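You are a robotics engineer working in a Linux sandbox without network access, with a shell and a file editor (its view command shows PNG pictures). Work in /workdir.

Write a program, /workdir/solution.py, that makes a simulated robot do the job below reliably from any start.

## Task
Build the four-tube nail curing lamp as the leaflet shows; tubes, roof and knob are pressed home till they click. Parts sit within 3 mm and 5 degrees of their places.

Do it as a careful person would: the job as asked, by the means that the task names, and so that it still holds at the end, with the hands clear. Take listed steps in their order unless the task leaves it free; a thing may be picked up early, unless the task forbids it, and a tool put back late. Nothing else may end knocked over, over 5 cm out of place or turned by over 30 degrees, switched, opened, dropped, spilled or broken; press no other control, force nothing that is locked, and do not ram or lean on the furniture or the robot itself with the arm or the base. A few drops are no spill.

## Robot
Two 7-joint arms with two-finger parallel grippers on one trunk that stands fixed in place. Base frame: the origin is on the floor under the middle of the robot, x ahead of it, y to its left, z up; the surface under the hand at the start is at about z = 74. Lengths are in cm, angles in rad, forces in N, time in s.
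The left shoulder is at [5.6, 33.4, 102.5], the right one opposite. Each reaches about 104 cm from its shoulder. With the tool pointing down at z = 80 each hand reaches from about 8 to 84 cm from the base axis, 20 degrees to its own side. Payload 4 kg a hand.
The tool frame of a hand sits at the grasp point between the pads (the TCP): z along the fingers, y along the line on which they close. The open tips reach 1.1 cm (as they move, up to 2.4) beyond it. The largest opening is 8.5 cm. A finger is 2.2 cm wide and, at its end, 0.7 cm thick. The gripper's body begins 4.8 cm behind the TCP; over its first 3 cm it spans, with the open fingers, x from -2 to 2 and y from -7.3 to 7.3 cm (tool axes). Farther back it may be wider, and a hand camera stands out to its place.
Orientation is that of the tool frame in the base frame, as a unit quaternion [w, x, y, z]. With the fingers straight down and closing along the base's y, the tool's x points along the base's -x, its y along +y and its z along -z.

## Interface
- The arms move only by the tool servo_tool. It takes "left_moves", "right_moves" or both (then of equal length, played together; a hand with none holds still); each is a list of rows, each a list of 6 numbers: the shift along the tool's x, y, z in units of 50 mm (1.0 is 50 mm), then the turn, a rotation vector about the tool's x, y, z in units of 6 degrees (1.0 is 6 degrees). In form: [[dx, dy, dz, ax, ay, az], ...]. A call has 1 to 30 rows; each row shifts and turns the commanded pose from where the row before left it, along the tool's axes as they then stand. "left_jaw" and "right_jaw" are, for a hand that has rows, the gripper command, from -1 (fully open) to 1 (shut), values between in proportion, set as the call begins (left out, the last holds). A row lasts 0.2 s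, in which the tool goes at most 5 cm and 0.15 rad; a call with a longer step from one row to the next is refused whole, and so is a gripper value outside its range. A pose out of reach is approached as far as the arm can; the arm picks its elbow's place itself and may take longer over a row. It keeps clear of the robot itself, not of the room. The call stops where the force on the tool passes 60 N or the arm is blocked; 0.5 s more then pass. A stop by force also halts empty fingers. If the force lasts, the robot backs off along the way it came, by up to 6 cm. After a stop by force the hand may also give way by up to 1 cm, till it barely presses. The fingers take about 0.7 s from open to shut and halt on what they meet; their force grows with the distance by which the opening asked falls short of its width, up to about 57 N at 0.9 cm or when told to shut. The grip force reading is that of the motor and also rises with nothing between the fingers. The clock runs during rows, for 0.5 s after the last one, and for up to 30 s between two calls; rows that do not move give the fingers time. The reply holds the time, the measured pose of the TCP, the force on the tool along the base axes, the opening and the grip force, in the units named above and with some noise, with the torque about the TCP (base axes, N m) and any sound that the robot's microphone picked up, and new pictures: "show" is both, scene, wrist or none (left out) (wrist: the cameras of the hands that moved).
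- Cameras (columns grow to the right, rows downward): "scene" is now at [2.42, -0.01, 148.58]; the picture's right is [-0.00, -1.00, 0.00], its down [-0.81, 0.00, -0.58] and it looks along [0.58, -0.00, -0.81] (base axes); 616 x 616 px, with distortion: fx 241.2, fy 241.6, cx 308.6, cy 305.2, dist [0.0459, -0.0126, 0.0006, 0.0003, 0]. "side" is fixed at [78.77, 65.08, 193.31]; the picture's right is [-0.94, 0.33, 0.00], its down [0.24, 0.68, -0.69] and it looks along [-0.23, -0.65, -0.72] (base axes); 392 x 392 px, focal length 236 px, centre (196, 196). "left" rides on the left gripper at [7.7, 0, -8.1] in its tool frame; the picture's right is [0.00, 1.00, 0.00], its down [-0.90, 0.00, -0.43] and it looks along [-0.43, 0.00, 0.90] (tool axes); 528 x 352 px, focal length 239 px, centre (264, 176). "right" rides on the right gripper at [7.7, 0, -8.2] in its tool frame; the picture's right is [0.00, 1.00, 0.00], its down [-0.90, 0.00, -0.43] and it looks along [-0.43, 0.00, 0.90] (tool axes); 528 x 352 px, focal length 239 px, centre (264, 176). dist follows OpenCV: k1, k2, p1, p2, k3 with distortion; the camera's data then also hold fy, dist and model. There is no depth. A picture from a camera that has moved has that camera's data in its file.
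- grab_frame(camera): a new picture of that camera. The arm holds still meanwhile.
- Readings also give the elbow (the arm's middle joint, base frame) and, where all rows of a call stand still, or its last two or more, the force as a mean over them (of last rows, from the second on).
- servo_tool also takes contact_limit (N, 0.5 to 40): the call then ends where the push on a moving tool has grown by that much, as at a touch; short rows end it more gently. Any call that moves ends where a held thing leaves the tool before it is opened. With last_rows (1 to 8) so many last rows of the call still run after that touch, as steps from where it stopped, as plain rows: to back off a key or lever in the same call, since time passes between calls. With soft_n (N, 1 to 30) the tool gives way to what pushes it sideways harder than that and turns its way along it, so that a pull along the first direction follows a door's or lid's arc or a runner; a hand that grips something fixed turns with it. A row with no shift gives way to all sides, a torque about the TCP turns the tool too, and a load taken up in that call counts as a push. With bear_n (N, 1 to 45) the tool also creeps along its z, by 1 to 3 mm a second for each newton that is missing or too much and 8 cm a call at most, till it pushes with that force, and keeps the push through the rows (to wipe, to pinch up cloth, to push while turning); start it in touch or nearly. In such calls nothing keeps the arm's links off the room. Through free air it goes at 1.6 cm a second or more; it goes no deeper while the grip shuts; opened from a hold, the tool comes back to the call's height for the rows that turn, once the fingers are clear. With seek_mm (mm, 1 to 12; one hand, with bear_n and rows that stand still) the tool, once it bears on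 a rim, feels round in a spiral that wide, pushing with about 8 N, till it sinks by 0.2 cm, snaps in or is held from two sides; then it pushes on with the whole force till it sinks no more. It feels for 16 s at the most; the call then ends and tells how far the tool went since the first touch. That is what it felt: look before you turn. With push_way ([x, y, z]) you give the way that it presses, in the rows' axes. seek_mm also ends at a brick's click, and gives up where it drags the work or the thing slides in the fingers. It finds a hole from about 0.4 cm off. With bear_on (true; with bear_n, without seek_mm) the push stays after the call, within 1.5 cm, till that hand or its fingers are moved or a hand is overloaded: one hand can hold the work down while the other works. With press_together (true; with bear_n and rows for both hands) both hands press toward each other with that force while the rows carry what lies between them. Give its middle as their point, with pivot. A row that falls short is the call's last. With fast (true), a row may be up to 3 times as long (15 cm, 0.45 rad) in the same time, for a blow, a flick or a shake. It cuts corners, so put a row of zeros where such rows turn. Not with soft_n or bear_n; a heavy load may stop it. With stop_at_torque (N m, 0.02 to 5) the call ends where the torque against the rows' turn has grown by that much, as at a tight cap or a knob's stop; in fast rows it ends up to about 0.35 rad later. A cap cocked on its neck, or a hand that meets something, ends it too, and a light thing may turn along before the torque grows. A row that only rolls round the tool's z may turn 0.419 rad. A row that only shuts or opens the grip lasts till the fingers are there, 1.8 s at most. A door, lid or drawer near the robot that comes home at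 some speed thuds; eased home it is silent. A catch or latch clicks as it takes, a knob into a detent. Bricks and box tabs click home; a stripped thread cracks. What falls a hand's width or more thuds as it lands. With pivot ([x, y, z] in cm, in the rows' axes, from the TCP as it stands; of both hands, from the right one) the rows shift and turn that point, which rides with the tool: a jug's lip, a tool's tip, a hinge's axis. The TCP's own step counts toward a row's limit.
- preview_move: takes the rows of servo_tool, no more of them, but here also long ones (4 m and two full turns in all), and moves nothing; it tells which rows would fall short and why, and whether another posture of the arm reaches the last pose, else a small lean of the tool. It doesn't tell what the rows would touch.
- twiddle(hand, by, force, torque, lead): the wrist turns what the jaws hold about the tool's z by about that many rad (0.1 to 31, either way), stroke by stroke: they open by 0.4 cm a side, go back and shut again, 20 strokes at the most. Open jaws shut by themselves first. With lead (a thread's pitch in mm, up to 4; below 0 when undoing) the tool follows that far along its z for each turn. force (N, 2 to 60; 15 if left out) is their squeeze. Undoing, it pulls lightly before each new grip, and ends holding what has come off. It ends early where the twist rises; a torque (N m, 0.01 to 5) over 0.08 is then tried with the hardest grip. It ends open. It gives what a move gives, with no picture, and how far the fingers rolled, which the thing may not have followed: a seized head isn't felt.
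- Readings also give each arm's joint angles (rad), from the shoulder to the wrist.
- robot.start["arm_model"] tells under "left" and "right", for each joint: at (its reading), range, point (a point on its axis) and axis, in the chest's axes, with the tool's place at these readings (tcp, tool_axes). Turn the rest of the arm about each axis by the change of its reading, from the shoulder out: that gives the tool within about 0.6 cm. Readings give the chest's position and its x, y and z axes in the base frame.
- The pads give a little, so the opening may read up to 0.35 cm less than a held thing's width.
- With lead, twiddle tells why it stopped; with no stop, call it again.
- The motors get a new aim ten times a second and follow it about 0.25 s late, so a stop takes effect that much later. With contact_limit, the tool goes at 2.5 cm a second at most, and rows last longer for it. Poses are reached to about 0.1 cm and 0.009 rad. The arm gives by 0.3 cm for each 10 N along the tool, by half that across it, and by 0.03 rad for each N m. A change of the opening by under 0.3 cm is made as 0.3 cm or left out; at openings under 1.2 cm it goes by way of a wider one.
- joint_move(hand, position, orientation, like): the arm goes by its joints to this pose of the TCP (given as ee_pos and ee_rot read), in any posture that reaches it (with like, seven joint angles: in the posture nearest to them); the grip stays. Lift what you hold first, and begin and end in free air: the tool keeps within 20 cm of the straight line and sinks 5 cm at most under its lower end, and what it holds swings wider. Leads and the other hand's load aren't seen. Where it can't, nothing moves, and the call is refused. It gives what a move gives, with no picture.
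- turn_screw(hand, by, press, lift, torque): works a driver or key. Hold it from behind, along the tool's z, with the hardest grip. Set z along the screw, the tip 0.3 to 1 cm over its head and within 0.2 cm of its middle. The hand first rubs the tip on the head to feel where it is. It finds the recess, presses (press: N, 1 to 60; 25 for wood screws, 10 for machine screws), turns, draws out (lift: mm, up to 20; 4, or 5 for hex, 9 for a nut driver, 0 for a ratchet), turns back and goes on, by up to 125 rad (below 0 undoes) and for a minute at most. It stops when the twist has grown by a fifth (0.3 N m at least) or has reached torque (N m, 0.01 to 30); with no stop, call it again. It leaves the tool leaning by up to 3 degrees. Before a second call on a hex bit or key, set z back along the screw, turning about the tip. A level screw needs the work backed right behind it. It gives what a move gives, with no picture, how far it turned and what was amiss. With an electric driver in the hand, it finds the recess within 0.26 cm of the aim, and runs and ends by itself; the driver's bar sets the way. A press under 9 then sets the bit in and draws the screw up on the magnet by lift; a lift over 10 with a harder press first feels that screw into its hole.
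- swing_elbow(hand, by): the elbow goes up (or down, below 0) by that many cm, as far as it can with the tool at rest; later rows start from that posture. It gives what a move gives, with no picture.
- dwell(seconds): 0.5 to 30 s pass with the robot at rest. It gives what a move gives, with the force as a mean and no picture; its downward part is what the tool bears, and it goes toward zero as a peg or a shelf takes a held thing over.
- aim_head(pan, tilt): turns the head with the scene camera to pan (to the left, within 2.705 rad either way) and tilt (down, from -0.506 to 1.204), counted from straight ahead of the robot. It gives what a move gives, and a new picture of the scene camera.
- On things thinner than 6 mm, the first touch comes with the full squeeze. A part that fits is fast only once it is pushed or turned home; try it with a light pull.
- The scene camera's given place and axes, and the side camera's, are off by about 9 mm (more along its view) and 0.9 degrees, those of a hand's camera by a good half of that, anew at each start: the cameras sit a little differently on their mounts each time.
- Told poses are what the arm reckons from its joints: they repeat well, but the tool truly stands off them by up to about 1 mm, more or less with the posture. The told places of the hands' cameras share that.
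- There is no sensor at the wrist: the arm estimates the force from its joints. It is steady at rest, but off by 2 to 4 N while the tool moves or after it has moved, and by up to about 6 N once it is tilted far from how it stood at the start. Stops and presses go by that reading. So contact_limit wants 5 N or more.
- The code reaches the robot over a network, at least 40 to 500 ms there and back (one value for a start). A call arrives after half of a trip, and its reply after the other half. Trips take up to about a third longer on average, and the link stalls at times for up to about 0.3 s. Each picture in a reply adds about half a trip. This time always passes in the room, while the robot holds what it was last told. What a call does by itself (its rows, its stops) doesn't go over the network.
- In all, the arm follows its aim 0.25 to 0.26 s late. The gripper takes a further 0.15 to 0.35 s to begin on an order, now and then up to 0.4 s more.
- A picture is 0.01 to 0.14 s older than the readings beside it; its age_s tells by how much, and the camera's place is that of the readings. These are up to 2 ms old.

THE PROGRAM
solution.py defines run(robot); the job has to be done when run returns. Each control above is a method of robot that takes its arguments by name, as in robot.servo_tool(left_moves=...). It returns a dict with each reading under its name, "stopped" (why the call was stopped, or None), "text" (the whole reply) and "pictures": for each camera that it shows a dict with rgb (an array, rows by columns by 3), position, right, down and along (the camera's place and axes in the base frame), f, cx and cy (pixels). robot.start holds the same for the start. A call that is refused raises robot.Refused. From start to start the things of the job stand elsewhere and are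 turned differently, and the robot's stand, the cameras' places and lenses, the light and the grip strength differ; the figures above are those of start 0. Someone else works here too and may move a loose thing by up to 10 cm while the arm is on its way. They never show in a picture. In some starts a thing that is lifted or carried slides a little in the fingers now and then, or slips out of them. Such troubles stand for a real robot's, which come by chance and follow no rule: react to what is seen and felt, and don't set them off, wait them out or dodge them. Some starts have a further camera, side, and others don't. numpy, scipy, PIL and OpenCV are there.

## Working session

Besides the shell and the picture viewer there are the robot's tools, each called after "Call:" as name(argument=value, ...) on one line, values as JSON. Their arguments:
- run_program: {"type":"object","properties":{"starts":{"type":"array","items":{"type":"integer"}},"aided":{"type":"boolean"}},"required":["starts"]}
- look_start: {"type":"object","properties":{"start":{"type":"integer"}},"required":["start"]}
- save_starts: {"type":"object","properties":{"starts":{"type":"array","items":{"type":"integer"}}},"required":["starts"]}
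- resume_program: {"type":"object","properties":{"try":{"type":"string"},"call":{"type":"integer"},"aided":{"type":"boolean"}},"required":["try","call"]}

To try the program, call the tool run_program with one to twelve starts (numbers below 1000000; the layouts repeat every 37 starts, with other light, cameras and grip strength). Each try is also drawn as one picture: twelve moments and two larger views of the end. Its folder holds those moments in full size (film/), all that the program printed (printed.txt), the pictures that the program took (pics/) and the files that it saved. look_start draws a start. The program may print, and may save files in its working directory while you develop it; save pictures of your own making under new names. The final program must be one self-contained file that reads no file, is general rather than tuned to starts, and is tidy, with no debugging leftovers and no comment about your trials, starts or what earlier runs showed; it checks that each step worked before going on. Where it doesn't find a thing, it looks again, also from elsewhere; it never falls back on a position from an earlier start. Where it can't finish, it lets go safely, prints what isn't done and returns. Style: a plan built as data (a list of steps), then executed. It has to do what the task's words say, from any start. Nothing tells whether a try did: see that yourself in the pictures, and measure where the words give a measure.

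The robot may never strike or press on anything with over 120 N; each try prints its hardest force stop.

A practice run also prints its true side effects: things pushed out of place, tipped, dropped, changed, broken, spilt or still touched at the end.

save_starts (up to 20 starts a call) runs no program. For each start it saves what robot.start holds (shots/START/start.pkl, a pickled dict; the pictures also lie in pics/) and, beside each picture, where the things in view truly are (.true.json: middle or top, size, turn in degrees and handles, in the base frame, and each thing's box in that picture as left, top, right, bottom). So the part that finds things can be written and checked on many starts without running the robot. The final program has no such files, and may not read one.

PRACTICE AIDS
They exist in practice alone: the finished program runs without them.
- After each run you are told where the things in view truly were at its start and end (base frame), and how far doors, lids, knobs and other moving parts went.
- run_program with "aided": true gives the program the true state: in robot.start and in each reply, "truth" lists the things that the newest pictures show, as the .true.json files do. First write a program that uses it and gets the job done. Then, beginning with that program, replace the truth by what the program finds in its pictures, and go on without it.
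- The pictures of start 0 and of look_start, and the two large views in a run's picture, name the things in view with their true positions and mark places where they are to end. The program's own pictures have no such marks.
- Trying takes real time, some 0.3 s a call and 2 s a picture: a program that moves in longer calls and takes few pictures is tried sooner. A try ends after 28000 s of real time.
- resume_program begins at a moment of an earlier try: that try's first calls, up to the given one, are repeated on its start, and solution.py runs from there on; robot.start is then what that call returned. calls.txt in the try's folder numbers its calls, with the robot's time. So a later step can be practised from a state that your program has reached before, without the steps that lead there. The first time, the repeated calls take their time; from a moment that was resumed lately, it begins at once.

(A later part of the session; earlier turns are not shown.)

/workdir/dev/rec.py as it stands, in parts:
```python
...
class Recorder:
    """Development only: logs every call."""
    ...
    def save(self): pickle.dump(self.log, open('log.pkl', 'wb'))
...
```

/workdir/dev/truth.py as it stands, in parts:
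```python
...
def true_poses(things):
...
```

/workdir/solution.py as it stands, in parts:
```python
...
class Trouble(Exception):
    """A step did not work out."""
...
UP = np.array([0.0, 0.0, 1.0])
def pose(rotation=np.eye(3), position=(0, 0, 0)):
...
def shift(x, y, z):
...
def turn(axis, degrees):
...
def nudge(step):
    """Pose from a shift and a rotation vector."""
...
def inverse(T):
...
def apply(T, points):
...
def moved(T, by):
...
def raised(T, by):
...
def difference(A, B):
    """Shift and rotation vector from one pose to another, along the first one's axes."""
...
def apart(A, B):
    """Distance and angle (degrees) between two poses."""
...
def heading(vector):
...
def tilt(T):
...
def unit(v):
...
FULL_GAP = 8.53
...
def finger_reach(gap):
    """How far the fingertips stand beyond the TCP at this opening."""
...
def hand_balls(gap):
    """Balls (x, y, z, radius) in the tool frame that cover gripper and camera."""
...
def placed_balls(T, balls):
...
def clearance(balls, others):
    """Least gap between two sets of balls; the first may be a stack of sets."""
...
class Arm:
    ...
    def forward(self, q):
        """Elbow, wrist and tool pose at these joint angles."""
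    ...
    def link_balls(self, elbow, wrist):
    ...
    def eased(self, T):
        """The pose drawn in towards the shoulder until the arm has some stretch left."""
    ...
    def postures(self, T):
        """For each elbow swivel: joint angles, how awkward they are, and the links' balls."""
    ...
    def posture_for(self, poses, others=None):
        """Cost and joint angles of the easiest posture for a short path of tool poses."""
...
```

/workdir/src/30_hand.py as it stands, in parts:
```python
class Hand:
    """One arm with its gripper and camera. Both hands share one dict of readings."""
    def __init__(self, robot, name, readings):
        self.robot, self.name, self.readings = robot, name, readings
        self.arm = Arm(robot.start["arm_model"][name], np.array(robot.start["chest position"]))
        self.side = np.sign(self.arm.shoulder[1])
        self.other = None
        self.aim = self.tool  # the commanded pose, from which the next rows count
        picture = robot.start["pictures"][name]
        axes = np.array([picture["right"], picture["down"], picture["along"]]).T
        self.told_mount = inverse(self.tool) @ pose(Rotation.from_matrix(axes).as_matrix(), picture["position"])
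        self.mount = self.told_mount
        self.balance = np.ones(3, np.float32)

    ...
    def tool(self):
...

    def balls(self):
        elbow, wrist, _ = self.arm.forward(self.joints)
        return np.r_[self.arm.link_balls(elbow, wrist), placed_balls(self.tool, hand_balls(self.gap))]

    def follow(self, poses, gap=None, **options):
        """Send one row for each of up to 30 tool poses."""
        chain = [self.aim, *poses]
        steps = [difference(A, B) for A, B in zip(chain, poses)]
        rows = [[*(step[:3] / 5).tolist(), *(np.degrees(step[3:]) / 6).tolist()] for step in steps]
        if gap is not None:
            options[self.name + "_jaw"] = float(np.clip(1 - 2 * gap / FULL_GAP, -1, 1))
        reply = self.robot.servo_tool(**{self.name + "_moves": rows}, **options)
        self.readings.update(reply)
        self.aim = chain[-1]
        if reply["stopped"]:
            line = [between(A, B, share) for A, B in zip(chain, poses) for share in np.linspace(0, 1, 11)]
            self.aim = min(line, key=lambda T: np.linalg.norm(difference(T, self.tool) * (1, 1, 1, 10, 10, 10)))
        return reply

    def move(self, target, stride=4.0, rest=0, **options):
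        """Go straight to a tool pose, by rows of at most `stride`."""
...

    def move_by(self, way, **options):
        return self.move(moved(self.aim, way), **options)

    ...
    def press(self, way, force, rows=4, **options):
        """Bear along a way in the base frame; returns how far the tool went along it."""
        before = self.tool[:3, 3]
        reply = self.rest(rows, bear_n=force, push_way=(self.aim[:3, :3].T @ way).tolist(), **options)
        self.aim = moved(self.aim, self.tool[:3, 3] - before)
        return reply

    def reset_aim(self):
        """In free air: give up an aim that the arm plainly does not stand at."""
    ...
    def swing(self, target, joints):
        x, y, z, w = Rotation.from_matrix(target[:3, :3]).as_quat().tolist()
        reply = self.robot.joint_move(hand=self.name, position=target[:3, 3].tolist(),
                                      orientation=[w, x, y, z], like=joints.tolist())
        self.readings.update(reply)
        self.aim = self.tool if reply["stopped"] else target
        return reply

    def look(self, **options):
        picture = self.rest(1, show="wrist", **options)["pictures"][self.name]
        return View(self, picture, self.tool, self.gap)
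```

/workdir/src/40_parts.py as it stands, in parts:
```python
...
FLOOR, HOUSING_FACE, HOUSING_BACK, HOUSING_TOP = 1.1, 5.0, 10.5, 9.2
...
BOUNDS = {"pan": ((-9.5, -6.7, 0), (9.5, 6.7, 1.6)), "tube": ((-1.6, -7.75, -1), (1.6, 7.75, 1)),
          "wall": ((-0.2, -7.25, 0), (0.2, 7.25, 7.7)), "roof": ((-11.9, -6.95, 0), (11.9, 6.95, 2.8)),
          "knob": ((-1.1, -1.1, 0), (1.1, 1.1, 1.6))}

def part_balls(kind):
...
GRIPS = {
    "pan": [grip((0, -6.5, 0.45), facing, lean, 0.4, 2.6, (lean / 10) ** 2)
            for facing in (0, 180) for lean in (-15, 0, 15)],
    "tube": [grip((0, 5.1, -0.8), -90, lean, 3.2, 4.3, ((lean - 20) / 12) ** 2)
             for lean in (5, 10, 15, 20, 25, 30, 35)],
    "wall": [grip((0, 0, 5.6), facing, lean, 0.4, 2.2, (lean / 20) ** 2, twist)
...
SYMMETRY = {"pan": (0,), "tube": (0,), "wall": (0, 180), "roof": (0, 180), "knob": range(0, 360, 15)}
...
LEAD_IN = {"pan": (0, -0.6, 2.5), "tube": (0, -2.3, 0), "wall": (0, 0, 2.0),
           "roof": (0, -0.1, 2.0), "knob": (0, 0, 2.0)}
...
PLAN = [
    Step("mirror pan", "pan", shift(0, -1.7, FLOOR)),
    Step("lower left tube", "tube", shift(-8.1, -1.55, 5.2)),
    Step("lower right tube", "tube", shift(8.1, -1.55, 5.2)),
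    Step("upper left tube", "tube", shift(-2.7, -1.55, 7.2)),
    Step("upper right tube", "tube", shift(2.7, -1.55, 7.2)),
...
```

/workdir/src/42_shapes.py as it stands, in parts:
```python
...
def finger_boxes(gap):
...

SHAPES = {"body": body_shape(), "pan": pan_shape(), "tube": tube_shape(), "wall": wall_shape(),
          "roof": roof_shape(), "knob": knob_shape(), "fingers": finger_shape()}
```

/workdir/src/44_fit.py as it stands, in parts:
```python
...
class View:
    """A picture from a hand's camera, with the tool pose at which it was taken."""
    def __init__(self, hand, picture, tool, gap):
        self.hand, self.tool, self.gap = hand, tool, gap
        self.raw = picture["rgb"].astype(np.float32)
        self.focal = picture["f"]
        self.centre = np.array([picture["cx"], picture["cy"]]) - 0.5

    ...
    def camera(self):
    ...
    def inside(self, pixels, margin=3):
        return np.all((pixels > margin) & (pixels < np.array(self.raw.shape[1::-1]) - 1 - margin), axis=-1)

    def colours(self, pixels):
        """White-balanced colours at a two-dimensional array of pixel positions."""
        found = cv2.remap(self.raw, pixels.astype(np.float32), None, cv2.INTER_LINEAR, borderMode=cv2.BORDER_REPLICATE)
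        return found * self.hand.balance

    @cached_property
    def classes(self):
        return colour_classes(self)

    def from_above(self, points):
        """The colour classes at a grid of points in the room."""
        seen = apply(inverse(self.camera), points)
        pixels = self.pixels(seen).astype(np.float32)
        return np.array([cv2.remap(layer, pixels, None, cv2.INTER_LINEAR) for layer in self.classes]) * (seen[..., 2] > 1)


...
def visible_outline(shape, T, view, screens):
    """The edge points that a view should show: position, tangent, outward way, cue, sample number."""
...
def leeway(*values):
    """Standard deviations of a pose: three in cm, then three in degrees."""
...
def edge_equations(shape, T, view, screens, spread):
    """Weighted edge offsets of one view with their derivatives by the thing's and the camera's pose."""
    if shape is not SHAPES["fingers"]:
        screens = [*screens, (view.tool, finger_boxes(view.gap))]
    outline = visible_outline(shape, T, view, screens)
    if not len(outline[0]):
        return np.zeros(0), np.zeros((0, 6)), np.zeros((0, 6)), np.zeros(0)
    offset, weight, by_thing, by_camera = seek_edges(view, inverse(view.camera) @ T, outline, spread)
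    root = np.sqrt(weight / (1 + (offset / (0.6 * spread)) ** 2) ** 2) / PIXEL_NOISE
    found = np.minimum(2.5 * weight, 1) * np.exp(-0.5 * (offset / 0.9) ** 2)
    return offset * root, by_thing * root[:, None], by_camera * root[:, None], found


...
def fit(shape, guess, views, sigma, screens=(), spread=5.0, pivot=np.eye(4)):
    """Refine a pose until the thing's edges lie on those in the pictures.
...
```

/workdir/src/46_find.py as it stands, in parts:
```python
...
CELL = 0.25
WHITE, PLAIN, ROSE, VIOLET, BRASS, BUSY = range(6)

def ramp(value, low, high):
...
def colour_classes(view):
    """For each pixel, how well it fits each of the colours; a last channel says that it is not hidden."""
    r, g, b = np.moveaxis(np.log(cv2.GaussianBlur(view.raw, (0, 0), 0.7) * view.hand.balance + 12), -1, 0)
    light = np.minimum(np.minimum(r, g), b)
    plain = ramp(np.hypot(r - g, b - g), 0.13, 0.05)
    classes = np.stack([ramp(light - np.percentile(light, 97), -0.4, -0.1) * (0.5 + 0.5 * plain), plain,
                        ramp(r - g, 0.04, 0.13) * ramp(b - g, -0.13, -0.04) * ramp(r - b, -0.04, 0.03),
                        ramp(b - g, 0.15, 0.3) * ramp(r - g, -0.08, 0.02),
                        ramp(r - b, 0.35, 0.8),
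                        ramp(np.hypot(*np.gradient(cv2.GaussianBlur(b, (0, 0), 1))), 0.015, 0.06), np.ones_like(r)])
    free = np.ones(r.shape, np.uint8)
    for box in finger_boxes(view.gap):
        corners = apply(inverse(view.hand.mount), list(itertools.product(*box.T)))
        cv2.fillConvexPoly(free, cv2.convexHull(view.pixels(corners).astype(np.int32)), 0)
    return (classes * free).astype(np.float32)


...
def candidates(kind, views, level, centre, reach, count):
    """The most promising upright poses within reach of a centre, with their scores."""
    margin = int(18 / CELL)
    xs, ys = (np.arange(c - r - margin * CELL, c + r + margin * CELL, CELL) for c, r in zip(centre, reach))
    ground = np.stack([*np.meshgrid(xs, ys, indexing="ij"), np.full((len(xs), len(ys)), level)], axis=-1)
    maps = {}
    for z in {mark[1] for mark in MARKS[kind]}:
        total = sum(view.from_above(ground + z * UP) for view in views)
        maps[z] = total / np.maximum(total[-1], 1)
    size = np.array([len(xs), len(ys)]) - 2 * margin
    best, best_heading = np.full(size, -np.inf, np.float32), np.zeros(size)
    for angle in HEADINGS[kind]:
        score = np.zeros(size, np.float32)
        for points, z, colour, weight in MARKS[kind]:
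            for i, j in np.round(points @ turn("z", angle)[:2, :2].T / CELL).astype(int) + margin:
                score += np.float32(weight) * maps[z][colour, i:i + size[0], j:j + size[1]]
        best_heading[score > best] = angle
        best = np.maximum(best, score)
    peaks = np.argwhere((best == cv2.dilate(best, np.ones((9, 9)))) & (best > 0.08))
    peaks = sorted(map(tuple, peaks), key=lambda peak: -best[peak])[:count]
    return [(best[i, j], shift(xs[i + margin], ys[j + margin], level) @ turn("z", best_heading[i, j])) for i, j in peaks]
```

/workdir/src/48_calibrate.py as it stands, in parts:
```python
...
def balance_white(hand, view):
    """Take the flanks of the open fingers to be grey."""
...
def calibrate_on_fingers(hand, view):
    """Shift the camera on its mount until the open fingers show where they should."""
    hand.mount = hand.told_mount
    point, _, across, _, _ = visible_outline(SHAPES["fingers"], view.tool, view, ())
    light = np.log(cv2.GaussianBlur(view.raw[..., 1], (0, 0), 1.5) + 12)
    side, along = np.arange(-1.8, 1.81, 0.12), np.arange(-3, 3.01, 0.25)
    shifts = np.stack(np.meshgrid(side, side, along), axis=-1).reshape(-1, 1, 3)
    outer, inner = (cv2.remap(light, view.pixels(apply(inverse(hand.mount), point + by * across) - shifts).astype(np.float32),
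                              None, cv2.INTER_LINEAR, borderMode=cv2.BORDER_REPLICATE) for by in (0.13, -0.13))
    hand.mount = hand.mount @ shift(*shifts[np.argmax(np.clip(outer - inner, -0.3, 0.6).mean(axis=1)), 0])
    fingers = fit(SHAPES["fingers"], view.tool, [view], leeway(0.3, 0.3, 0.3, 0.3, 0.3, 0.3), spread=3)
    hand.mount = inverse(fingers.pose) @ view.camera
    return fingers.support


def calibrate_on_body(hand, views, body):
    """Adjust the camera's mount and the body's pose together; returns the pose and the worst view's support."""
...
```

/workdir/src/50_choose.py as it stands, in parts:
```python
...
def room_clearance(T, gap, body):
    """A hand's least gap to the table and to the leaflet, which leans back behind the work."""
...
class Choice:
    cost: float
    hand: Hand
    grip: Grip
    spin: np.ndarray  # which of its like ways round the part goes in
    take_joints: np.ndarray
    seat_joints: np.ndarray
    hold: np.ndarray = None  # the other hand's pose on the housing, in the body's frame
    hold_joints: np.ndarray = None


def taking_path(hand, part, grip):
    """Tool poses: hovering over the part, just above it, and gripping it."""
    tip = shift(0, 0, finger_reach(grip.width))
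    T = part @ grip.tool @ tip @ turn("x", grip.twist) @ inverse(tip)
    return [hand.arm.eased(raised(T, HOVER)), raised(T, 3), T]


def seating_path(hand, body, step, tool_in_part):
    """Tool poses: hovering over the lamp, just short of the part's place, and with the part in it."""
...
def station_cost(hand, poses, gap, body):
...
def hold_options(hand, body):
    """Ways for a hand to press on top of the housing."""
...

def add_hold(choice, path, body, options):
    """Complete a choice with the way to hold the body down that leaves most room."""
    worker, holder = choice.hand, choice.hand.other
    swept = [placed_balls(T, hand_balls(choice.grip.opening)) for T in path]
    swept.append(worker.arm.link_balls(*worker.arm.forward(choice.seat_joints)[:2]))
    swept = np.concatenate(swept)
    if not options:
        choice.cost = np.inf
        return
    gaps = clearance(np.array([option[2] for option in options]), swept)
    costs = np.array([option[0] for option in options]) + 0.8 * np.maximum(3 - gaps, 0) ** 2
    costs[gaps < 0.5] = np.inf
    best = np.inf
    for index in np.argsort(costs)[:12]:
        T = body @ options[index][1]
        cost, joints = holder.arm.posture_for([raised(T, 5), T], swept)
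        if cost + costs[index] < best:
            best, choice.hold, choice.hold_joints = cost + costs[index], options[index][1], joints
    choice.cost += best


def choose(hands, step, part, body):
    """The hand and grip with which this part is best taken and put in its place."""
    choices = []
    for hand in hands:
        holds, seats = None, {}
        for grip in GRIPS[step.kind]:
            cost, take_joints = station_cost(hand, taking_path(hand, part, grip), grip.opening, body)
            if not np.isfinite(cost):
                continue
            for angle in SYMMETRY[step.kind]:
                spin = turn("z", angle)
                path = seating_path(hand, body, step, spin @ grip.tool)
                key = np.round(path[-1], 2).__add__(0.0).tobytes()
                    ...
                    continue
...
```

```bash
cd /workdir && python - <<'EOF'
def sub(p,a,b,n=1):
    s=open(p).read(); assert a in s,(p,a); open(p,'w').write(s.replace(a,b) if n==0 else s.replace(a,b,n))
# views know what screens them
sub('src/44_fit.py','''        self.raw = picture["rgb"].astype(np.float32)
''','''        self.raw = picture["rgb"]
        self.screens = [(tool, finger_boxes(gap)), (hand.other.tool, gripper_boxes(hand.other.gap))]
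''')
sub('src/44_fit.py','''        found = cv2.remap(self.raw, pixels''','''        found = cv2.remap(self.exact, pixels''')
sub('src/44_fit.py','''    @cached_property
    def classes''','''    @cached_property
    def exact(self):
        return self.raw.astype(np.float32)

    @cached_property
    def classes''')
sub('src/44_fit.py','''        screens = [*screens, (view.tool, finger_boxes(view.gap))]''','''        screens = [*screens, *view.screens]''')
sub('src/46_find.py','cv2.GaussianBlur(view.raw,','cv2.GaussianBlur(view.exact,')
sub('src/48_calibrate.py','view.raw[..., 1]','view.exact[..., 1]')
sub('src/42_shapes.py','''SHAPES = {''','''def gripper_boxes(gap):
    return np.r_[finger_boxes(gap), [((-4.5, -4.5, -35), (4.5, 4.5, -8)), ((4, -3.5, -14), (10.3, 3.5, -7.5))]]


SHAPES = {''')
open('src/44_fit.py','a').write('''

def best_fit(shape, guess, views, sigma, screens=(), spread=5.0, pivot=np.eye(4), starts=()):
    """As `fit`, but where the edges match poorly it starts afresh from poses round the guess."""
    best = fit(shape, guess, views, sigma, screens, spread, pivot)
    for start in starts:
        if best.support > 0.82:
            break
        other = fit(shape, guess @ pivot @ start @ inverse(pivot), views, sigma, screens, spread, pivot)
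        if other.support > best.support + 0.04:
            best = other
    return best


def around(*steps):
    return [shift(x * step, y * step, 0) for step in steps for x, y in ((1, 0), (-1, 0), (0, 1), (0, -1))]
''')
sub('src/46_find.py','''    peaks = np.argwhere((best == cv2.dilate(best, np.ones((9, 9)))) & (best > 0.08))
    peaks = sorted(map(tuple, peaks), key=lambda peak: -best[peak])[:count]
    return [(best[i, j], shift(xs[i + margin], ys[j + margin], level) @ turn("z", best_heading[i, j])) for i, j in peaks]''',
'''    found = []
    for _ in range(count):
        i, j = np.unravel_index(np.argmax(best), size)
        if best[i, j] > 0.2:
            found.append((best[i, j], shift(xs[i + margin], ys[j + margin], level) @ turn("z", best_heading[i, j])))
        cv2.circle(best, (int(j), int(i)), int(2 / CELL), 0, -1)
    return found


def table_outline(views, level):
    """The convex outline of the green table top."""
    ground = np.stack([*np.mgrid[0:130, -90:90], np.full((130, 180), level)], axis=-1)
    total = sum(view.from_above(ground) for view in views)
    green = (total[GREEN] > 0.5 * np.maximum(total[-1], 1)).astype(np.uint8)
    _, labels, stats, _ = cv2.connectedComponentsWithStats(cv2.erode(green, np.ones((2, 2))))
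    large = np.flatnonzero(stats[1:, cv2.CC_STAT_AREA] > 60) + 1
    points = ground[np.isin(labels, large)] if len(large) else ground.reshape(-1, 3)
    return cv2.convexHull(points[:, :2].astype(np.float32))''')
sub('src/46_find.py','BRASS, BUSY = range(6)','BRASS, GREEN, BUSY = range(7)')
sub('src/46_find.py','ramp(r - b, 0.35, 0.8),','ramp(r - b, 0.35, 0.8), ramp(g - r, 0.03, 0.09),')
sub('src/30_hand.py','''"""Bear along a way in the base frame; returns how far the tool went along it."""''','''"""Bear along a way in the base frame."""''')
sub('src/30_hand.py','''        self.mount = self.told_mount
''','''        self.mount, self.sample = self.told_mount, picture
''')
# choosing
s=open('src/50_choose.py').read()
a=s.index('def choose(')
s=s[:a]+'''def choose(hands, step, parts, body):
    """The part, hand and grip with which this step is best done."""
    choices = []
    for hand in hands:
        holds, seats = None, {}
        for grip in GRIPS[step.kind]:
            takes = [(*station_cost(hand, taking_path(hand, part, grip), grip.opening, body), part) for part in parts]
            takes = [(cost - 0.03 * hand.side * part[1, 3], joints, part) for cost, joints, part in takes]
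            cost, take_joints, part = min(takes, key=lambda take: take[0])
            for angle in SYMMETRY[step.kind] if np.isfinite(cost) else ():
                spin = turn("z", angle)
                path = seating_path(hand, body, step, spin @ grip.tool)
                key = tuple(np.round(path[-1], 2).flat)
                if key not in seats:
                    seats[key] = station_cost(hand, path, grip.opening, body)
                more, seat_joints = seats[key]
                if not np.isfinite(more):
                    continue
                roll = 0.05 * abs(seat_joints[6] - take_joints[6])
                choice = Choice(grip.cost + cost + more + roll, hand, part, grip, spin, take_joints)
                if step.kind == "tube":
                    holds = hold_options(hand.other, body) if holds is None else holds
                    choice.cost += best_hold(hand.other, holds, swept_balls(hand, path, seat_joints), body)[0]
                choices.append(choice)
    best = min(choices, key=lambda choice: choice.cost, default=None)
    if best is None or not np.isfinite(best.cost):
        raise Trouble("no hand reaches both the part and its place")
    return best
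'''
a=s.index('def add_hold'); b=s.index('def choose(')
s=s[:a]+'''def swept_balls(hand, path, joints):
    """The room that a hand and its arm take up along a short path."""
    links = hand.arm.link_balls(*hand.arm.forward(joints)[:2])
    return np.concatenate([links] + [placed_balls(T, hand_balls(4.3)) for T in path])


def best_hold(holder, options, swept, body):
    """Cost, pose (in the body's frame) and posture of the hold that leaves the other hand most room."""
    best = np.inf, None, None
    if options:
        gaps = clearance(np.array([option[2] for option in options]), swept)
        costs = np.array([option[0] for option in options]) + 0.8 * np.maximum(3 - gaps, 0) ** 2
        costs[gaps < 0.5] = np.inf
        for index in np.argsort(costs)[:12]:
            T = body @ options[index][1]
            cost, joints = holder.arm.posture_for([raised(T, 5), T], swept)
            if cost + costs[index] < best[0]:
                best = cost + costs[index], options[index][1], joints
    return best


'''+s[b:]
a=s.index('    grip: Grip\n'); b=s.index('\n\ndef taking_path')
s=s[:a]+'''    part: np.ndarray
    grip: Grip
    spin: np.ndarray  # which of its like ways round the part goes in
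    joints: np.ndarray
'''+s[b:]
open('src/50_choose.py','w').write(s)
EOF
cat > src/60_travel.py <<'EOF'


# ---------------------------------------------------------------- getting about

TRAVEL_LEVEL = 13.0  # over the table; clears the finished lamp


def swing_clearance(hand, start, end, body):
    """Least gaps along a move by the joints: to the work and the leaflet, and to the other arm."""
    others, gaps = hand.other.balls(), []
    for share in np.linspace(0, 1, 21):
        elbow, wrist, T = hand.arm.forward(start + share * (end - start))
        balls = hand.bulk(T)
        height = (balls[:, 2] - balls[:, 3]).min() - body[2, 3]
        gaps.append((min(height - TRAVEL_LEVEL + 3.5, room_clearance(T, hand.gap, body) + 2),
                     clearance(np.r_[balls, hand.arm.link_balls(elbow, wrist)], others)))
    return np.min(gaps, axis=0)


def aloft(hand, T, body, extra=0.0):
    """The pose lifted until hand and load are over everything on the table."""
    balls = hand.bulk(T)
    lift = body[2, 3] + TRAVEL_LEVEL + extra - (balls[:, 2] - balls[:, 3]).min()
    return hand.arm.eased(raised(T, lift)) if lift > 0.3 else T


def nearest_posture(hand, T, like):
    options = hand.arm.postures(T)
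    if options is None or not np.isfinite(options[1]).any():
        return None
    q, cost, _ = options
    return q[np.argmin(np.abs(q - like).sum(axis=1) + np.where(np.isfinite(cost), 0, np.inf))]


def resting_pose(hand, body):
    return shift(38, 48 * hand.side, body[2, 3] + 30) @ turn("z", 135) @ turn("x", 180)


def best_route(hand, target, joints, body):
    """The roomiest way to a pose: its two clearances, the pose to rise to first, and the stops."""
    routes = []
    for detour, extra in itertools.product((False, True), (0, 3, 6, 10)):
        first, last = (aloft(hand, T, body, extra) for T in (hand.aim, target))
        stops = [(last, nearest_posture(hand, last, joints))]
        if detour:
            rest = moved(last, resting_pose(hand, body)[:3, 3] - last[:3, 3])
            stops.insert(0, (rest, nearest_posture(hand, rest, joints)))
        chain = [nearest_posture(hand, first, hand.joints)] + [q for _, q in stops]
        if any(q is None for q in chain):
            continue
        room = np.min([swing_clearance(hand, a, b, body) for a, b in zip(chain, chain[1:])], axis=0)
        routes.append((room, first, stops))
        if room.min() > 2:
            break
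    if not routes:
        raise Trouble(f"the {hand.name} hand finds no way there")
    return max(routes, key=lambda route: route[0].min())


def travel(hand, target, joints, body):
    """Bring a hand to a pose in the given posture, over the work and round the other arm."""
    hand.reset_aim()
    distance, angle = apart(hand.aim, target)
    if distance > 8 or angle > 30 or np.abs(joints - hand.joints).max() > 0.45:
        _, first, stops = best_route(hand, target, joints, body)
        if apart(hand.aim, first)[0] > 0.3:
            hand.glide(first)
        for stop in stops:
            hand.swing(*stop)
    hand.glide(target)


def park(hand, body):
    target = resting_pose(hand, body)
    if apart(hand.tool, target)[0] > 5:
        travel(hand, target, hand.arm.posture_for([target])[1], body)


def make_way(hand, path, joints, body):
    """Park the other hand if it is near this one's way to a path, or near the path itself."""
    if (clearance(swept_balls(hand, path, joints), hand.other.balls()) < 6
            or best_route(hand, path[0], joints, body)[0][1] < 5):
        park(hand.other, body)


def viewpoint(hand, target, facing, lean, distance):
    """The tool pose from which a point shows a little above the middle of the picture."""
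    sight = apply(hand.told_mount, (0, -0.2 * distance, distance))
    return shift(*target) @ turn("z", facing) @ turn("y", lean) @ turn("x", 180) @ shift(*-sight)


def aim_camera(hand, target, body, facings, distances, leans=(-15, 0, 20), others=None, merit=lambda T: 0):
    """Point the camera at a target from whichever of these sides is easiest and has most merit."""
    options, others = [], hand.other.balls() if others is None else others
    for facing, lean, distance in itertools.product(facings, leans, distances):
        T = viewpoint(hand, target, facing, lean, distance)
        cost, joints = hand.arm.posture_for([T], others)
        balls = hand.bulk(T)
        room = min(room_clearance(T, hand.gap, body), clearance(balls, others),
                   (balls[:, 2] - balls[:, 3]).min() - body[2, 3] - TRAVEL_LEVEL + 4)
        if np.isfinite(cost) and room > 3:
            effort = 0.15 * np.abs(joints - hand.joints).max() + (lean / 40) ** 2 + 0.1 * max(6 - room, 0) ** 2
            options.append((cost + effort - merit(T), T, joints))
    if not options:
        raise Trouble(f"the {hand.name} camera cannot get a view")
    travel(hand, *min(options, key=lambda option: option[0])[1:], body)
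EOF
python - <<'EOF'
def sub(p,a,b):
    s=open(p).read(); assert a in s,(p,a); open(p,'w').write(s.replace(a,b,1))
p='/workdir/src/30_hand.py'
sub(p,'''        self.other = None
''','''        self.other = self.load = None
''')
sub(p,'''    def balls(self):
        elbow, wrist, _ = self.arm.forward(self.joints)
        return np.r_[self.arm.link_balls(elbow, wrist), placed_balls(self.tool, hand_balls(self.gap))]
''','''    def bulk(self, T):
        """Balls that cover the gripper and its load at a tool pose."""
        balls = placed_balls(T, hand_balls(self.gap))
        return np.r_[balls, placed_balls(T @ self.load.held, part_balls(self.load.step.kind))] if self.load else balls

    def balls(self):
        return np.r_[self.arm.link_balls(*self.arm.forward(self.joints)[:2]), self.bulk(self.tool)]

    def check_load(self):
        if self.load and self.gap < 0.4 * self.load.grip.width:
            self.load = None
            raise Trouble("it slipped out of the fingers")
''')
sub(p,'''(1, 1, 1, 10, 10, 10)))
        return reply
''','''(1, 1, 1, 10, 10, 10)))
        self.check_load()
        return reply
''')
sub(p,'''    def move_by(''','''    def glide(self, target, **options):
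        """A move through free air, which has to arrive."""
        stopped = self.move(target, **options)["stopped"]
        if stopped or apart(self.tool, target)[0] > 1:
            raise Trouble(f"the {self.name} hand did not get there ({stopped or 'out of reach'})")

    def move_by(''')
sub(p,'''        self.aim = self.tool if reply["stopped"] else target
        return reply
''','''        self.aim = self.tool if reply["stopped"] else target
        self.check_load()
        if reply["stopped"]:
            raise Trouble(f"the {self.name} arm was stopped ({reply['stopped']})")
''')
EOF
cat > src/70_bench.py <<'EOF'


# ---------------------------------------------------------------- what is known of the work

TABLE = 74.0
WORK_AREA = (60, 0), (28, 58)  # middle and half size

# Height of a loose part's frame over the table, and how far its pose may stray from a first guess.
LIES_AT = {"pan": 1.5, "tube": 1.8, "wall": 0.8, "roof": 0.8, "knob": 0.8}
STRAY = {"body": leeway(1, 1, 1, 0.3, 0.3, 4), "pan": leeway(0.7, 0.7, 0.7, 5, 5, 3),
         "tube": leeway(0.5, 0.5, 0.3, 1, 1, 3), "wall": leeway(0.5, 0.5, 0.3, 0.5, 1, 3),
         "roof": leeway(0.5, 0.5, 0.4, 1, 1, 3), "knob": leeway(0.5, 0.5, 0.2, 0.1, 0.1, 0.1)}
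CREDIBLE = {"pan": 0.35, "tube": 0.5, "wall": 0.48, "roof": 0.5, "knob": 0.2}  # colour score times edge support


def within(kind, T, point, margin):
    """Whether a point lies over a thing's footprint, widened by a margin."""
    low, high = np.array(BOUNDS[kind])[:, :2]
    local = apply(inverse(T), point)[:2]
    return np.all((local > low - margin) & (local < high + margin))


class Bench:
    """The two hands, the lamp's body, the steps that are done and the parts that still lie about."""

    def __init__(self, robot):
        readings = dict(robot.start)
        self.hands = right, left = [Hand(robot, name, readings) for name in ("right", "left")]
        right.other, left.other = left, right
        self.body = shift(55, 0, TABLE)
        self.done, self.loose, self.surveys, self.calibrated = [], {}, 0, False

    def screens(self, kind):
        """What may hide a thing of this kind: the lamp as far as it is built, and a part in a hand."""
        things = [(self.body @ step.seat, SHAPES[step.kind].boxes) for step in self.done]
        if kind != "body":
            return things + [(self.body, SHAPES["body"].boxes)]
        return things + [(hand.tool @ hand.load.held, SHAPES[hand.load.step.kind].boxes)
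                         for hand in self.hands if hand.load]

    def overview(self):
        """Pictures of the whole table, from other places each time."""
        self.surveys += 1
        dx, dy, facings = [(0, 0, [180]), (-5, -9, [150, 210]), (6, 5, [165, 195])][(self.surveys - 1) % 3]
        views = []
        for hand in self.hands:
            if not hand.load:
                if hand.side * hand.other.tool[1, 3] > -15:
                    park(hand.other, self.body)
                for x, y in ((46, 32), (64, 26)):
                    aim_camera(hand, (x + dx, (y + dy) * hand.side, TABLE + 1), self.body, facings, [42])
                    views.append(hand.look(gap=FULL_GAP))
        return views

    def survey(self):
        """Find the lamp's body and the loose parts."""
        views = self.overview()
        if not self.calibrated:
            for view in views[::2]:
                calibrate_on_fingers(view.hand, view)
                balance_white(view.hand, view)
        self.find_body(views)
        if not self.calibrated:
            self.calibrate()
        self.find_parts(views)

    def find_body(self, views):
        guesses = [T for _, T in candidates("body", views, self.body[2, 3], *WORK_AREA, 4)]
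        fits = [best_fit(SHAPES["body"], T, views, STRAY["body"], self.built(T), 7, starts=around(0.7))
                for T in guesses + [self.body] * self.calibrated]
        best = max(fits, key=lambda result: result.support, default=None)
        if best is None or best.support < 0.5:
            raise Trouble("the lamp's body is not to be seen")
        self.body = best.pose

    def built(self, body):
        return [(body @ step.seat, SHAPES[step.kind].boxes) for step in self.done]

    def calibrate(self):
        """Fix each camera's place on its hand from two near views of the lamp's body."""
        for hand in self.hands[::-1]:
            park(hand.other, self.body)
            views = []
            for facings in ([180], [105, 255]):
                aim_camera(hand, apply(self.body, (0, 0, 3)), self.body, facings, [28])
                views.append(hand.look())
            near = best_fit(SHAPES["body"], self.body, views, STRAY["body"], (), 7, starts=around(0.5, 1))
            mount = hand.mount
            body, support = calibrate_on_body(hand, views, near.pose)
            if support < 0.7:
                hand.mount = mount
                raise Trouble("the lamp's body is not where it was seen")
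            self.body = body
        self.calibrated = True

    def spot(self, kind, views, centre, reach, count):
        """Poses of things of a kind that these views show, with their credibility, the best first."""
        found = []
        for score, guess in candidates(kind, views, self.body[2, 3] + LIES_AT[kind], centre, reach, count):
            result = fit(SHAPES[kind], guess, views, STRAY[kind], self.screens(kind), 3.5)
            found.append((score * result.support, result.pose))
        return sorted(found, key=lambda item: -item[0])

    def find_parts(self, views):
        table = table_outline(views, self.body[2, 3])
        taken, self.loose = [("body", self.body)], {}
        for kind in ("roof", "pan", "tube", "wall", "knob"):
            wanted = sum(step.kind == kind for step in PLAN) - sum(step.kind == kind for step in self.done)
            poses = self.loose[kind] = []
            for credit, T in self.spot(kind, views, *WORK_AREA, wanted + 8) if wanted else ():
                margin = 4 if kind == "wall" else 0.5
                if (len(poses) < wanted and credit > CREDIBLE[kind]
                        and cv2.pointPolygonTest(table, tuple(T[:2, 3]), True) > -2
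                        and not any(within(other, U, T[:3, 3], margin if other in ("pan", "roof") else 0.5)
                                    for other, U in taken)):
                    poses.append(T)
                    taken.append((kind, T))

    def track_body(self, view):
        """Refine the body's pose from one picture; tells whether it showed where it was expected."""
        result = best_fit(SHAPES["body"], self.body, [view], leeway(0.3, 0.3, 0.06, 0.05, 0.05, 1),
                          self.screens("body"), starts=around(0.5))
        trace("track body", result)
        if result.support > 0.55:
            self.body = raised(shift(*result.pose[:3, 3]), 0) @ turn("z", heading(result.pose[:, 0]))
        return result.support > 0.55

    def align(self, view):
        """Shift a view until it shows the body where the other hand's camera has it."""
        result = fit(SHAPES["body"], self.body, [view], leeway(0.2, 0.2, 0.15, 0.2, 0.2, 0.4), self.screens("body"), 3)
        trace("align", result)
        if result.support > 0.55:
            view.tool = self.body @ inverse(result.pose) @ view.tool
        return view
EOF
cat > src/80_skills.py <<'EOF'


# ---------------------------------------------------------------- taking a part

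@dataclass
class Load:
    step: Step
    grip: Grip
    held: np.ndarray  # the part in the tool's frame
    source: np.ndarray  # where it was taken


def recognise(bench, kind, guess, views):
    """The pose of a loose part from near by; it has to be about where it was seen before."""
    near = candidates(kind, views, guess[2, 3], guess[:2, 3], (2.5, 2.5), 1)
    seeds = [guess] + [moved(guess, T[:3, 3] - guess[:3, 3]) for _, T in near]
    others = [(T, SHAPES[name].boxes) for name, poses in bench.loose.items() for T in poses
              if apart(T, guess)[0] > 2]
    result = max((best_fit(SHAPES[kind], seed, views, STRAY[kind], bench.screens(kind) + others, starts=around(0.5))
                  for seed in seeds), key=lambda result: result.support)
    trace("recognise " + kind, result)
    if result.support < 0.5:
        raise Trouble("it is not where it was seen")
    return result.pose


def take(bench, step):
    """Pick up a part for this step; returns the hand that holds it."""
    if not bench.loose.get(step.kind):
        raise Trouble("it is nowhere to be seen")
    choice = choose(bench.hands, step, bench.loose[step.kind], bench.body)
    hand, grip, part = choice.hand, choice.grip, choice.part
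    path = taking_path(hand, part, grip)
    make_way(hand, path, choice.joints, bench.body)
    travel(hand, path[0], choice.joints, bench.body)
    hand.rest(1, gap=FULL_GAP)
    views = [hand.look()]
    part = recognise(bench, step.kind, part, views)
    hand.glide(taking_path(hand, part, grip)[1], gap=grip.opening, stride=2)
    views.append(hand.look())
    part = recognise(bench, step.kind, part, views[1:])
    part = fit(SHAPES[step.kind], part, views, STRAY[step.kind], bench.screens(step.kind), 2).pose
    trace("part " + step.kind, part)
    path = taking_path(hand, part, grip)
    hand.glide(path[2], stride=0.8, contact_limit=10)
    hand.rest(1, gap=0)
    if abs(hand.gap - grip.width) > 0.3:
        hand.rest(1, gap=grip.opening)
        raise Trouble("the fingers did not close on it")
    bench.loose[step.kind] = [T for T in bench.loose[step.kind] if T is not choice.part]
    # The jaws centre the part and square it up; only a shift along the pads and a turn between them remain.
    offset = difference(np.eye(4), inverse(hand.tool) @ part @ grip.tool) * (1, 0, 1, 0, 1, 0)
    hand.load = Load(step, grip, nudge(offset) @ inverse(choice.spin @ grip.tool), hand.aim)
    hand.glide(path[1], stride=0.8)
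    hand.glide(path[0], stride=2)
    return hand


# ---------------------------------------------------------------- bringing it to its place

SLIDES = [shift(x, 0, z) @ turn("y", angle) for x, z, angle in
          [(0, 0.5, 0), (0.5, 0, 0), (-0.5, 0, 0), (0, -0.5, 0), (0, 0, 6), (0, 0, -6), (0, 1, 0),
           (1, 0, 0), (-1, 0, 0), (0, 0.5, 6), (0, 0.5, -6), (0, 0, 12), (0, 0, -12)]]


def measure_load(bench, hand, views):
    """See how the part now sits between the fingers."""
    load = hand.load
    pads = inverse(load.held) @ shift(0, 0, finger_reach(load.grip.width) - 1)
    result = best_fit(SHAPES[load.step.kind], hand.tool @ load.held, views, leeway(0.25, 0.03, 0.25, 0.3, 3, 0.3),
                      bench.screens(load.step.kind), pivot=pads, starts=SLIDES)
    trace("load " + load.step.kind, result, difference(load.held @ pads, inverse(hand.tool) @ result.pose @ pads))
    if result.support < 0.4:
        raise Trouble("it does not show between the fingers")
    load.held = inverse(hand.tool) @ result.pose


def placing(bench, hand, offset=(0, 0, 0)):
    """The tool pose that puts the load this far (in the body's frame) from its place."""
    return bench.body @ moved(hand.load.step.seat, offset) @ inverse(hand.load.held)


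def shortfall(bench, hand):
    """How far the load stands from its place, in the body's frame."""
    return (inverse(bench.body) @ hand.tool @ hand.load.held)[:3, 3] - hand.load.step.seat[:3, 3]


def watch(bench, hand, path, swept):
    """Bring the free hand's camera to where it sees most of the part as it goes in."""
    kind, watcher = hand.load.step.kind, hand.other
    part, screens = path[1] @ hand.load.held, bench.screens(kind) + [(path[1], gripper_boxes(hand.gap))]

    def merit(T):
        view = View(watcher, watcher.sample, T, watcher.gap)
        seen = visible_outline(SHAPES[kind], part, view, screens + view.screens[:1])[0]
        sight = unit(part[:3, 3] - view.camera[:3, 3])
        return 6 * len(seen) / len(SHAPES[kind].point) + 2 * abs(sight @ path[1][:3, 1])

    middle = (apply(part, np.mean(BOUNDS[kind], axis=0)) * 2 + apply(bench.body, (0, 0, 3))) / 3
    aim_camera(watcher, middle, bench.body, range(0, 360, 15), (28, 35), (0, 15, 30, 40), swept, merit)


def hold_down(bench, holder, swept):
    """Press on the housing with shut fingers, so that the body cannot slide."""
    cost, hold, joints = best_hold(holder, hold_options(holder, bench.body), swept, bench.body)
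    if not np.isfinite(cost):
        raise Trouble("the other hand cannot hold the body")
    T = bench.body @ hold
    holder.rest(1, gap=0)
    travel(holder, raised(T, 5), joints, bench.body)
    holder.glide(raised(T, 1), stride=2)
    holder.move(raised(T, -0.8), stride=0.3, contact_limit=6)
    holder.press(-UP, 35, rows=6, bear_on=True)
    trace("hold", holder.force, difference(T, holder.tool))


def let_up(holder):
    holder.move_by(5 * UP, stride=1.5)
    holder.reset_aim()


def bring(bench, hand):
    """Carry the load to just short of its place, with the other hand watching or holding the body."""
    step = hand.load.step
    path = seating_path(hand, bench.body, step, inverse(hand.load.held))
    cost, joints = hand.arm.posture_for(path)
    if not np.isfinite(cost):
        raise Trouble("its place is out of reach")
    make_way(hand, path, joints, bench.body)
    travel(hand, path[0], joints, bench.body)
    swept = np.r_[swept_balls(hand, path, joints), hand.balls()]
    if step.kind == "tube":
        view = hand.look()
        if not bench.track_body(view):
            raise Trouble("the lamp's body is not where it was seen")
        measure_load(bench, hand, [view])
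        hold_down(bench, hand.other, swept)
    else:
        watch(bench, hand, path, swept)
        views = [hand.look(), hand.other.look()]
        if not bench.track_body(views[1]):
            raise Trouble("the lamp's body is not where it was seen")
        measure_load(bench, hand, views)
    hand.glide(placing(bench, hand, LEAD_IN[step.kind]), stride=2)
    sight_in(bench, hand)


def sight_in(bench, hand):
    """Measure body and load once more, from just short of the place."""
    views = [hand.look()]
    bench.track_body(views[0])
    if hand.load.step.kind != "tube":
        views.append(bench.align(hand.other.look()))
    measure_load(bench, hand, views)


# ---------------------------------------------------------------- putting it in

@dataclass
class Entry:
    """How a part goes in: out of its place along `out`, it misses at `rim` and is in from `inside` on."""
    out: tuple
    rim: float
    inside: float
    tries: list  # sideways offsets, the likeliest first
    clicks: bool


def grid(first, second):
    """Offsets from two lists of steps (vector, count), nearest first."""
    (a, m), (b, n) = first, second
    cells = sorted(itertools.product(range(-m, m + 1), range(-n, n + 1)), key=lambda c: c[0] ** 2 + 1.1 * c[1] ** 2)
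    return [i * np.array(a) + j * np.array(b) for i, j in cells if (i / (m + 0.5)) ** 2 + (j / (n + 0.5)) ** 2 < 1]


ENTRIES = {
    "tube": Entry((0, -1, 0), 1.2, 0.55, grid(((0, 0, 0.25), 2), ((0.25, 0, 0), 1)), True),
    "wall": Entry((0, 0, 1), 1.2, 0.45, grid(((0.12, 0, 0), 2), ((0, 0.17, 0), 2)), False),
    "roof": Entry((0, 0, 1), 0.8, 0.28, grid(((0, 0.2, 0), 2), ((0.3, 0, 0), 1)), True),
    "knob": Entry((0, 0, 1), 1.0, 0.5, grid(((0.15, 0, 0), 2), ((0, 0.15, 0), 2)), True),
}


def clicked(reply):
    return "snap" in str(reply.get("heard"))


def feel_in(bench, hand, entry):
    """Offer the load lightly to its opening, at one offset after another; tells whether it has clicked already."""
    out, rim = np.array(entry.out), entry.rim
    for offset in entry.tries:
        hand.move(placing(bench, hand, offset + (rim + 0.5) * out), stride=0.5, rest=1)
        reply = hand.move(placing(bench, hand, offset + (rim - 0.35) * out), stride=0.2)
        if shortfall(bench, hand) @ out < rim - 0.2:
            reply = hand.move(placing(bench, hand, offset - 0.15 * out), stride=0.15, contact_limit=6)
        left = shortfall(bench, hand) @ out
        trace("poke", offset, shortfall(bench, hand), hand.force @ bench.body[:3, :3], reply["stopped"], reply.get("heard"))
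        if left < entry.inside or clicked(reply):
            return clicked(reply)
        rim = max(left, entry.rim - 0.3)
        hand.move(placing(bench, hand, offset + (rim + 0.5) * out), stride=0.4)
    raise Trouble("it does not find its opening")


def press_home(bench, hand, entry):
    for force in (18, 26, 35, 45):
        reply = hand.press(-bench.body[:3, :3] @ entry.out, force, rows=7)
        trace("press", force, shortfall(bench, hand), hand.force @ bench.body[:3, :3], reply["stopped"], reply.get("heard"))
        if clicked(reply):
            return
    raise Trouble("it did not click")


def lay_pan(bench, hand):
    """Set the pan down on the floor of the body and slide it up to the housing."""
    hand.move(placing(bench, hand, (0, -0.6, 0.6)), stride=0.6, contact_limit=6)
    hand.move(placing(bench, hand, (0, -0.6, -0.3)), stride=0.15, contact_limit=5)
    height = shortfall(bench, hand)[2]
    trace("pan down", shortfall(bench, hand), hand.force @ bench.body[:3, :3])
    if height > 0.5:
        raise Trouble("it does not come down on the floor")
    hand.move(placing(bench, hand, (0, -0.6, height + 0.1)))
    hand.move(placing(bench, hand, (0, 0, height + 0.1)), stride=0.15, contact_limit=5)
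    trace("pan in", shortfall(bench, hand), hand.force @ bench.body[:3, :3])


def let_go(bench, hand):
    """Open the fingers and rise clear of the lamp."""
    load, hand.load = hand.load, None
    hand.rest(2, gap=load.grip.opening)
    trace("released", hand.force @ bench.body[:3, :3], difference(hand.aim, hand.tool))
    away = bench.body[:3, :3] @ (0, -0.5 * (load.step.kind == "tube"), 3)
    hand.move_by(away, stride=1)
    hand.reset_aim()
    hand.move(hand.arm.eased(raised(hand.aim, 8)), gap=FULL_GAP, stride=2)


def put_in(bench, hand):
    step = hand.load.step
    if step.kind == "pan":
        lay_pan(bench, hand)
    else:
        entry = ENTRIES[step.kind]
        if not feel_in(bench, hand, entry) and entry.clicks:
            press_home(bench, hand, entry)
    let_go(bench, hand)
    if step.kind == "tube":
        let_up(hand.other)


def inspect(bench, step, hand):
    """Check that the part sits in its place."""
    views = [hand.look()]
    bench.track_body(views[0])
    if step.kind != "tube":
        views.append(bench.align(hand.other.look()))
    seat = bench.body @ step.seat
    result = best_fit(SHAPES[step.kind], seat, views, leeway(0.3, 0.3, 0.15, 1, 1, 0.01 if step.kind == "knob" else 2),
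                      bench.screens(step.kind), starts=around(0.5))
    trace("inspect " + step.kind, result, difference(seat, result.pose))
EOF
cat > src/90_run.py <<'EOF'


# ---------------------------------------------------------------- the job

def run(robot):
    bench = Bench(robot)
    bench.survey()
    for step in PLAN:
        trace("=====", step.name)
        hand = take(bench, step)
        bring(bench, hand)
        put_in(bench, hand)
        inspect(bench, step, hand)
        bench.done.append(step)
    for hand in bench.hands:
        park(hand, bench.body)
EOF
python - <<'EOF'
p='/workdir/src/40_parts.py'; s=open(p).read()
s=s.replace('''"knob": ((-1.1, -1.1, 0), (1.1, 1.1, 1.6))}''','''"knob": ((-1.1, -1.1, 0), (1.1, 1.1, 1.6)), "body": ((-12.2, -10.5, 0), (12.2, 10.5, HOUSING_TOP))}''')
open(p,'w').write(s)
EOF
cat > dev/wrap.py <<'EOF'

import traceback
_job = run; _S = {}
def _fmt(a):
    if isinstance(a, Fit): return 'sup %.2f n%d' % (a.support, a.count)
    if isinstance(a, np.ndarray):
        if a.shape == (4, 4): return '%s h%.1f t%.1f' % (a[:3, 3], heading(a[:, 0]), tilt(a))
        if a.shape == (6,): return '%s%s' % (a[:3], np.degrees(a[3:]))
    return str(a)
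def trace(tag, *a):
    R = _S['robot']; extra = ''
    kind = 'body' if tag in ('track body', 'align') else tag.split()[-1]
    T = a[0].pose if a and isinstance(a[0], Fit) else a[0] if a and getattr(a[0], 'shape', 0) == (4, 4) else None
    truth = next((r['truth'] for n, k, r in R.log[::-1] if r.get('truth')), None)
    if T is not None and truth and kind in true_poses(truth):
        c = [difference(U @ turn('z', s), T) for U in true_poses(truth)[kind] for s in ((0, 180) if kind in ('wall', 'roof') else (0,))]
        d = min(c, key=lambda d: np.linalg.norm(d[:3]) + (kind != 'knob') * abs(d[5])); extra = 'ERR %s %.1f' % (d[:3], np.degrees(d[5]))
    t = next(r['t'] for n, k, r in R.log[::-1] if 't' in r)
    print('%3d %5.1f' % (len(R.log) - 1, t), tag, *map(_fmt, a), extra, file=_S['out'], flush=True)
def run(robot):
    np.set_printoptions(precision=2, suppress=True, linewidth=200, sign=' ', floatmode='fixed')
    robot = _S['robot'] = Recorder(robot); _S['out'] = open('out.txt', 'w')
    try: _job(robot)
    except BaseException:
        traceback.print_exc(file=_S['out']); print('EXC', traceback.format_exc()[-300:])
    finally: _S['out'].close(); robot.save()
EOF
cat > dev/mk.sh <<'EOF'
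#!/bin/sh
# development build
cd /workdir && cat src/*.py dev/truth.py dev/rec.py dev/wrap.py "$@" > solution.py && python -c "import ast;ast.parse(open('solution.py').read())"
EOF
chmod +x dev/mk.sh; dev/mk.sh; wc solution.py
```

```text
 1555  9029 71648 solution.py
```

Call:
run_program(starts=[2], aided=true)

```text
start 2: the program ran to its end; ended at 215 s after 92 calls; force stops 0; side effects: none; picture: runs/018_start2/film.png
truly, at the start (base frame, cm): tube lamp body middle [50.0, 2.0, 79.1], turned -90.0 degrees; mirror pan middle [43.8, -28.9, 76.3], turned -85.0 degrees; mirror side wall middle [61.0, 36.0, 78.6], turned -90.0 degrees; mirror side wall middle [66.0, 36.0, 78.6], turned -90.0 degrees; plug-in lamp tube middle [48.7, 42.0, 75.8], turned -90.0 degrees; plug-in lamp tube middle [48.7, 36.5, 75.8], turned -90.0 degrees; plug-in lamp tube middle [48.7, 31.0, 75.8], turned -90.0 degrees; plug-in lamp tube middle [48.7, 25.5, 75.8], turned -90.0 degrees; lamp roof middle [58.3, -27.8, 76.2], turned -85.0 degrees; timer knob middle [63.5, 22.5, 75.6], turned -90.0 degrees; lamp tube board middle [53.5, 31.5, 75.2], turned -90.0 degrees; lamp cover board middle [51.2, -28.3, 74.7], turned -85.0 degrees
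truly, at the end (base frame, cm): tube lamp body middle [50.0, 2.0, 79.1], turned -90.0 degrees; mirror pan middle [48.3, 2.1, 75.9], turned -90.0 degrees; mirror side wall middle [61.0, 36.0, 78.6], turned -90.0 degrees; mirror side wall middle [66.0, 36.0, 78.6], turned -90.0 degrees; plug-in lamp tube middle [48.4, 10.1, 79.2], turned -90.0 degrees; plug-in lamp tube middle [48.7, 36.5, 75.8], turned -90.0 degrees; plug-in lamp tube middle [48.7, 31.0, 75.8], turned -90.0 degrees; plug-in lamp tube middle [48.7, 25.5, 75.8], turned -90.0 degrees; lamp roof middle [58.3, -27.8, 76.2], turned -85.0 degrees; timer knob middle [63.5, 22.5, 75.6], turned -90.0 degrees; tube lamp leaflet middle [84.6, 1.8, 87.3], turned -102.0 degrees; lamp tube board middle [53.5, 31.5, 75.2], turned -90.0 degrees; lamp cover board middle [51.2, -28.3, 74.7], turned -85.0 degrees
EXC  "solution.py", line 281, in glide
    raise Trouble(f"the {self.name} hand did not get there ({stopped or 'out of reach'})")
<run_path>.Trouble: the right hand did not get there (stopped in row 2 (right hand): the arm was blocked (hand on the other arm); the commanded pose is now the measured one)
```

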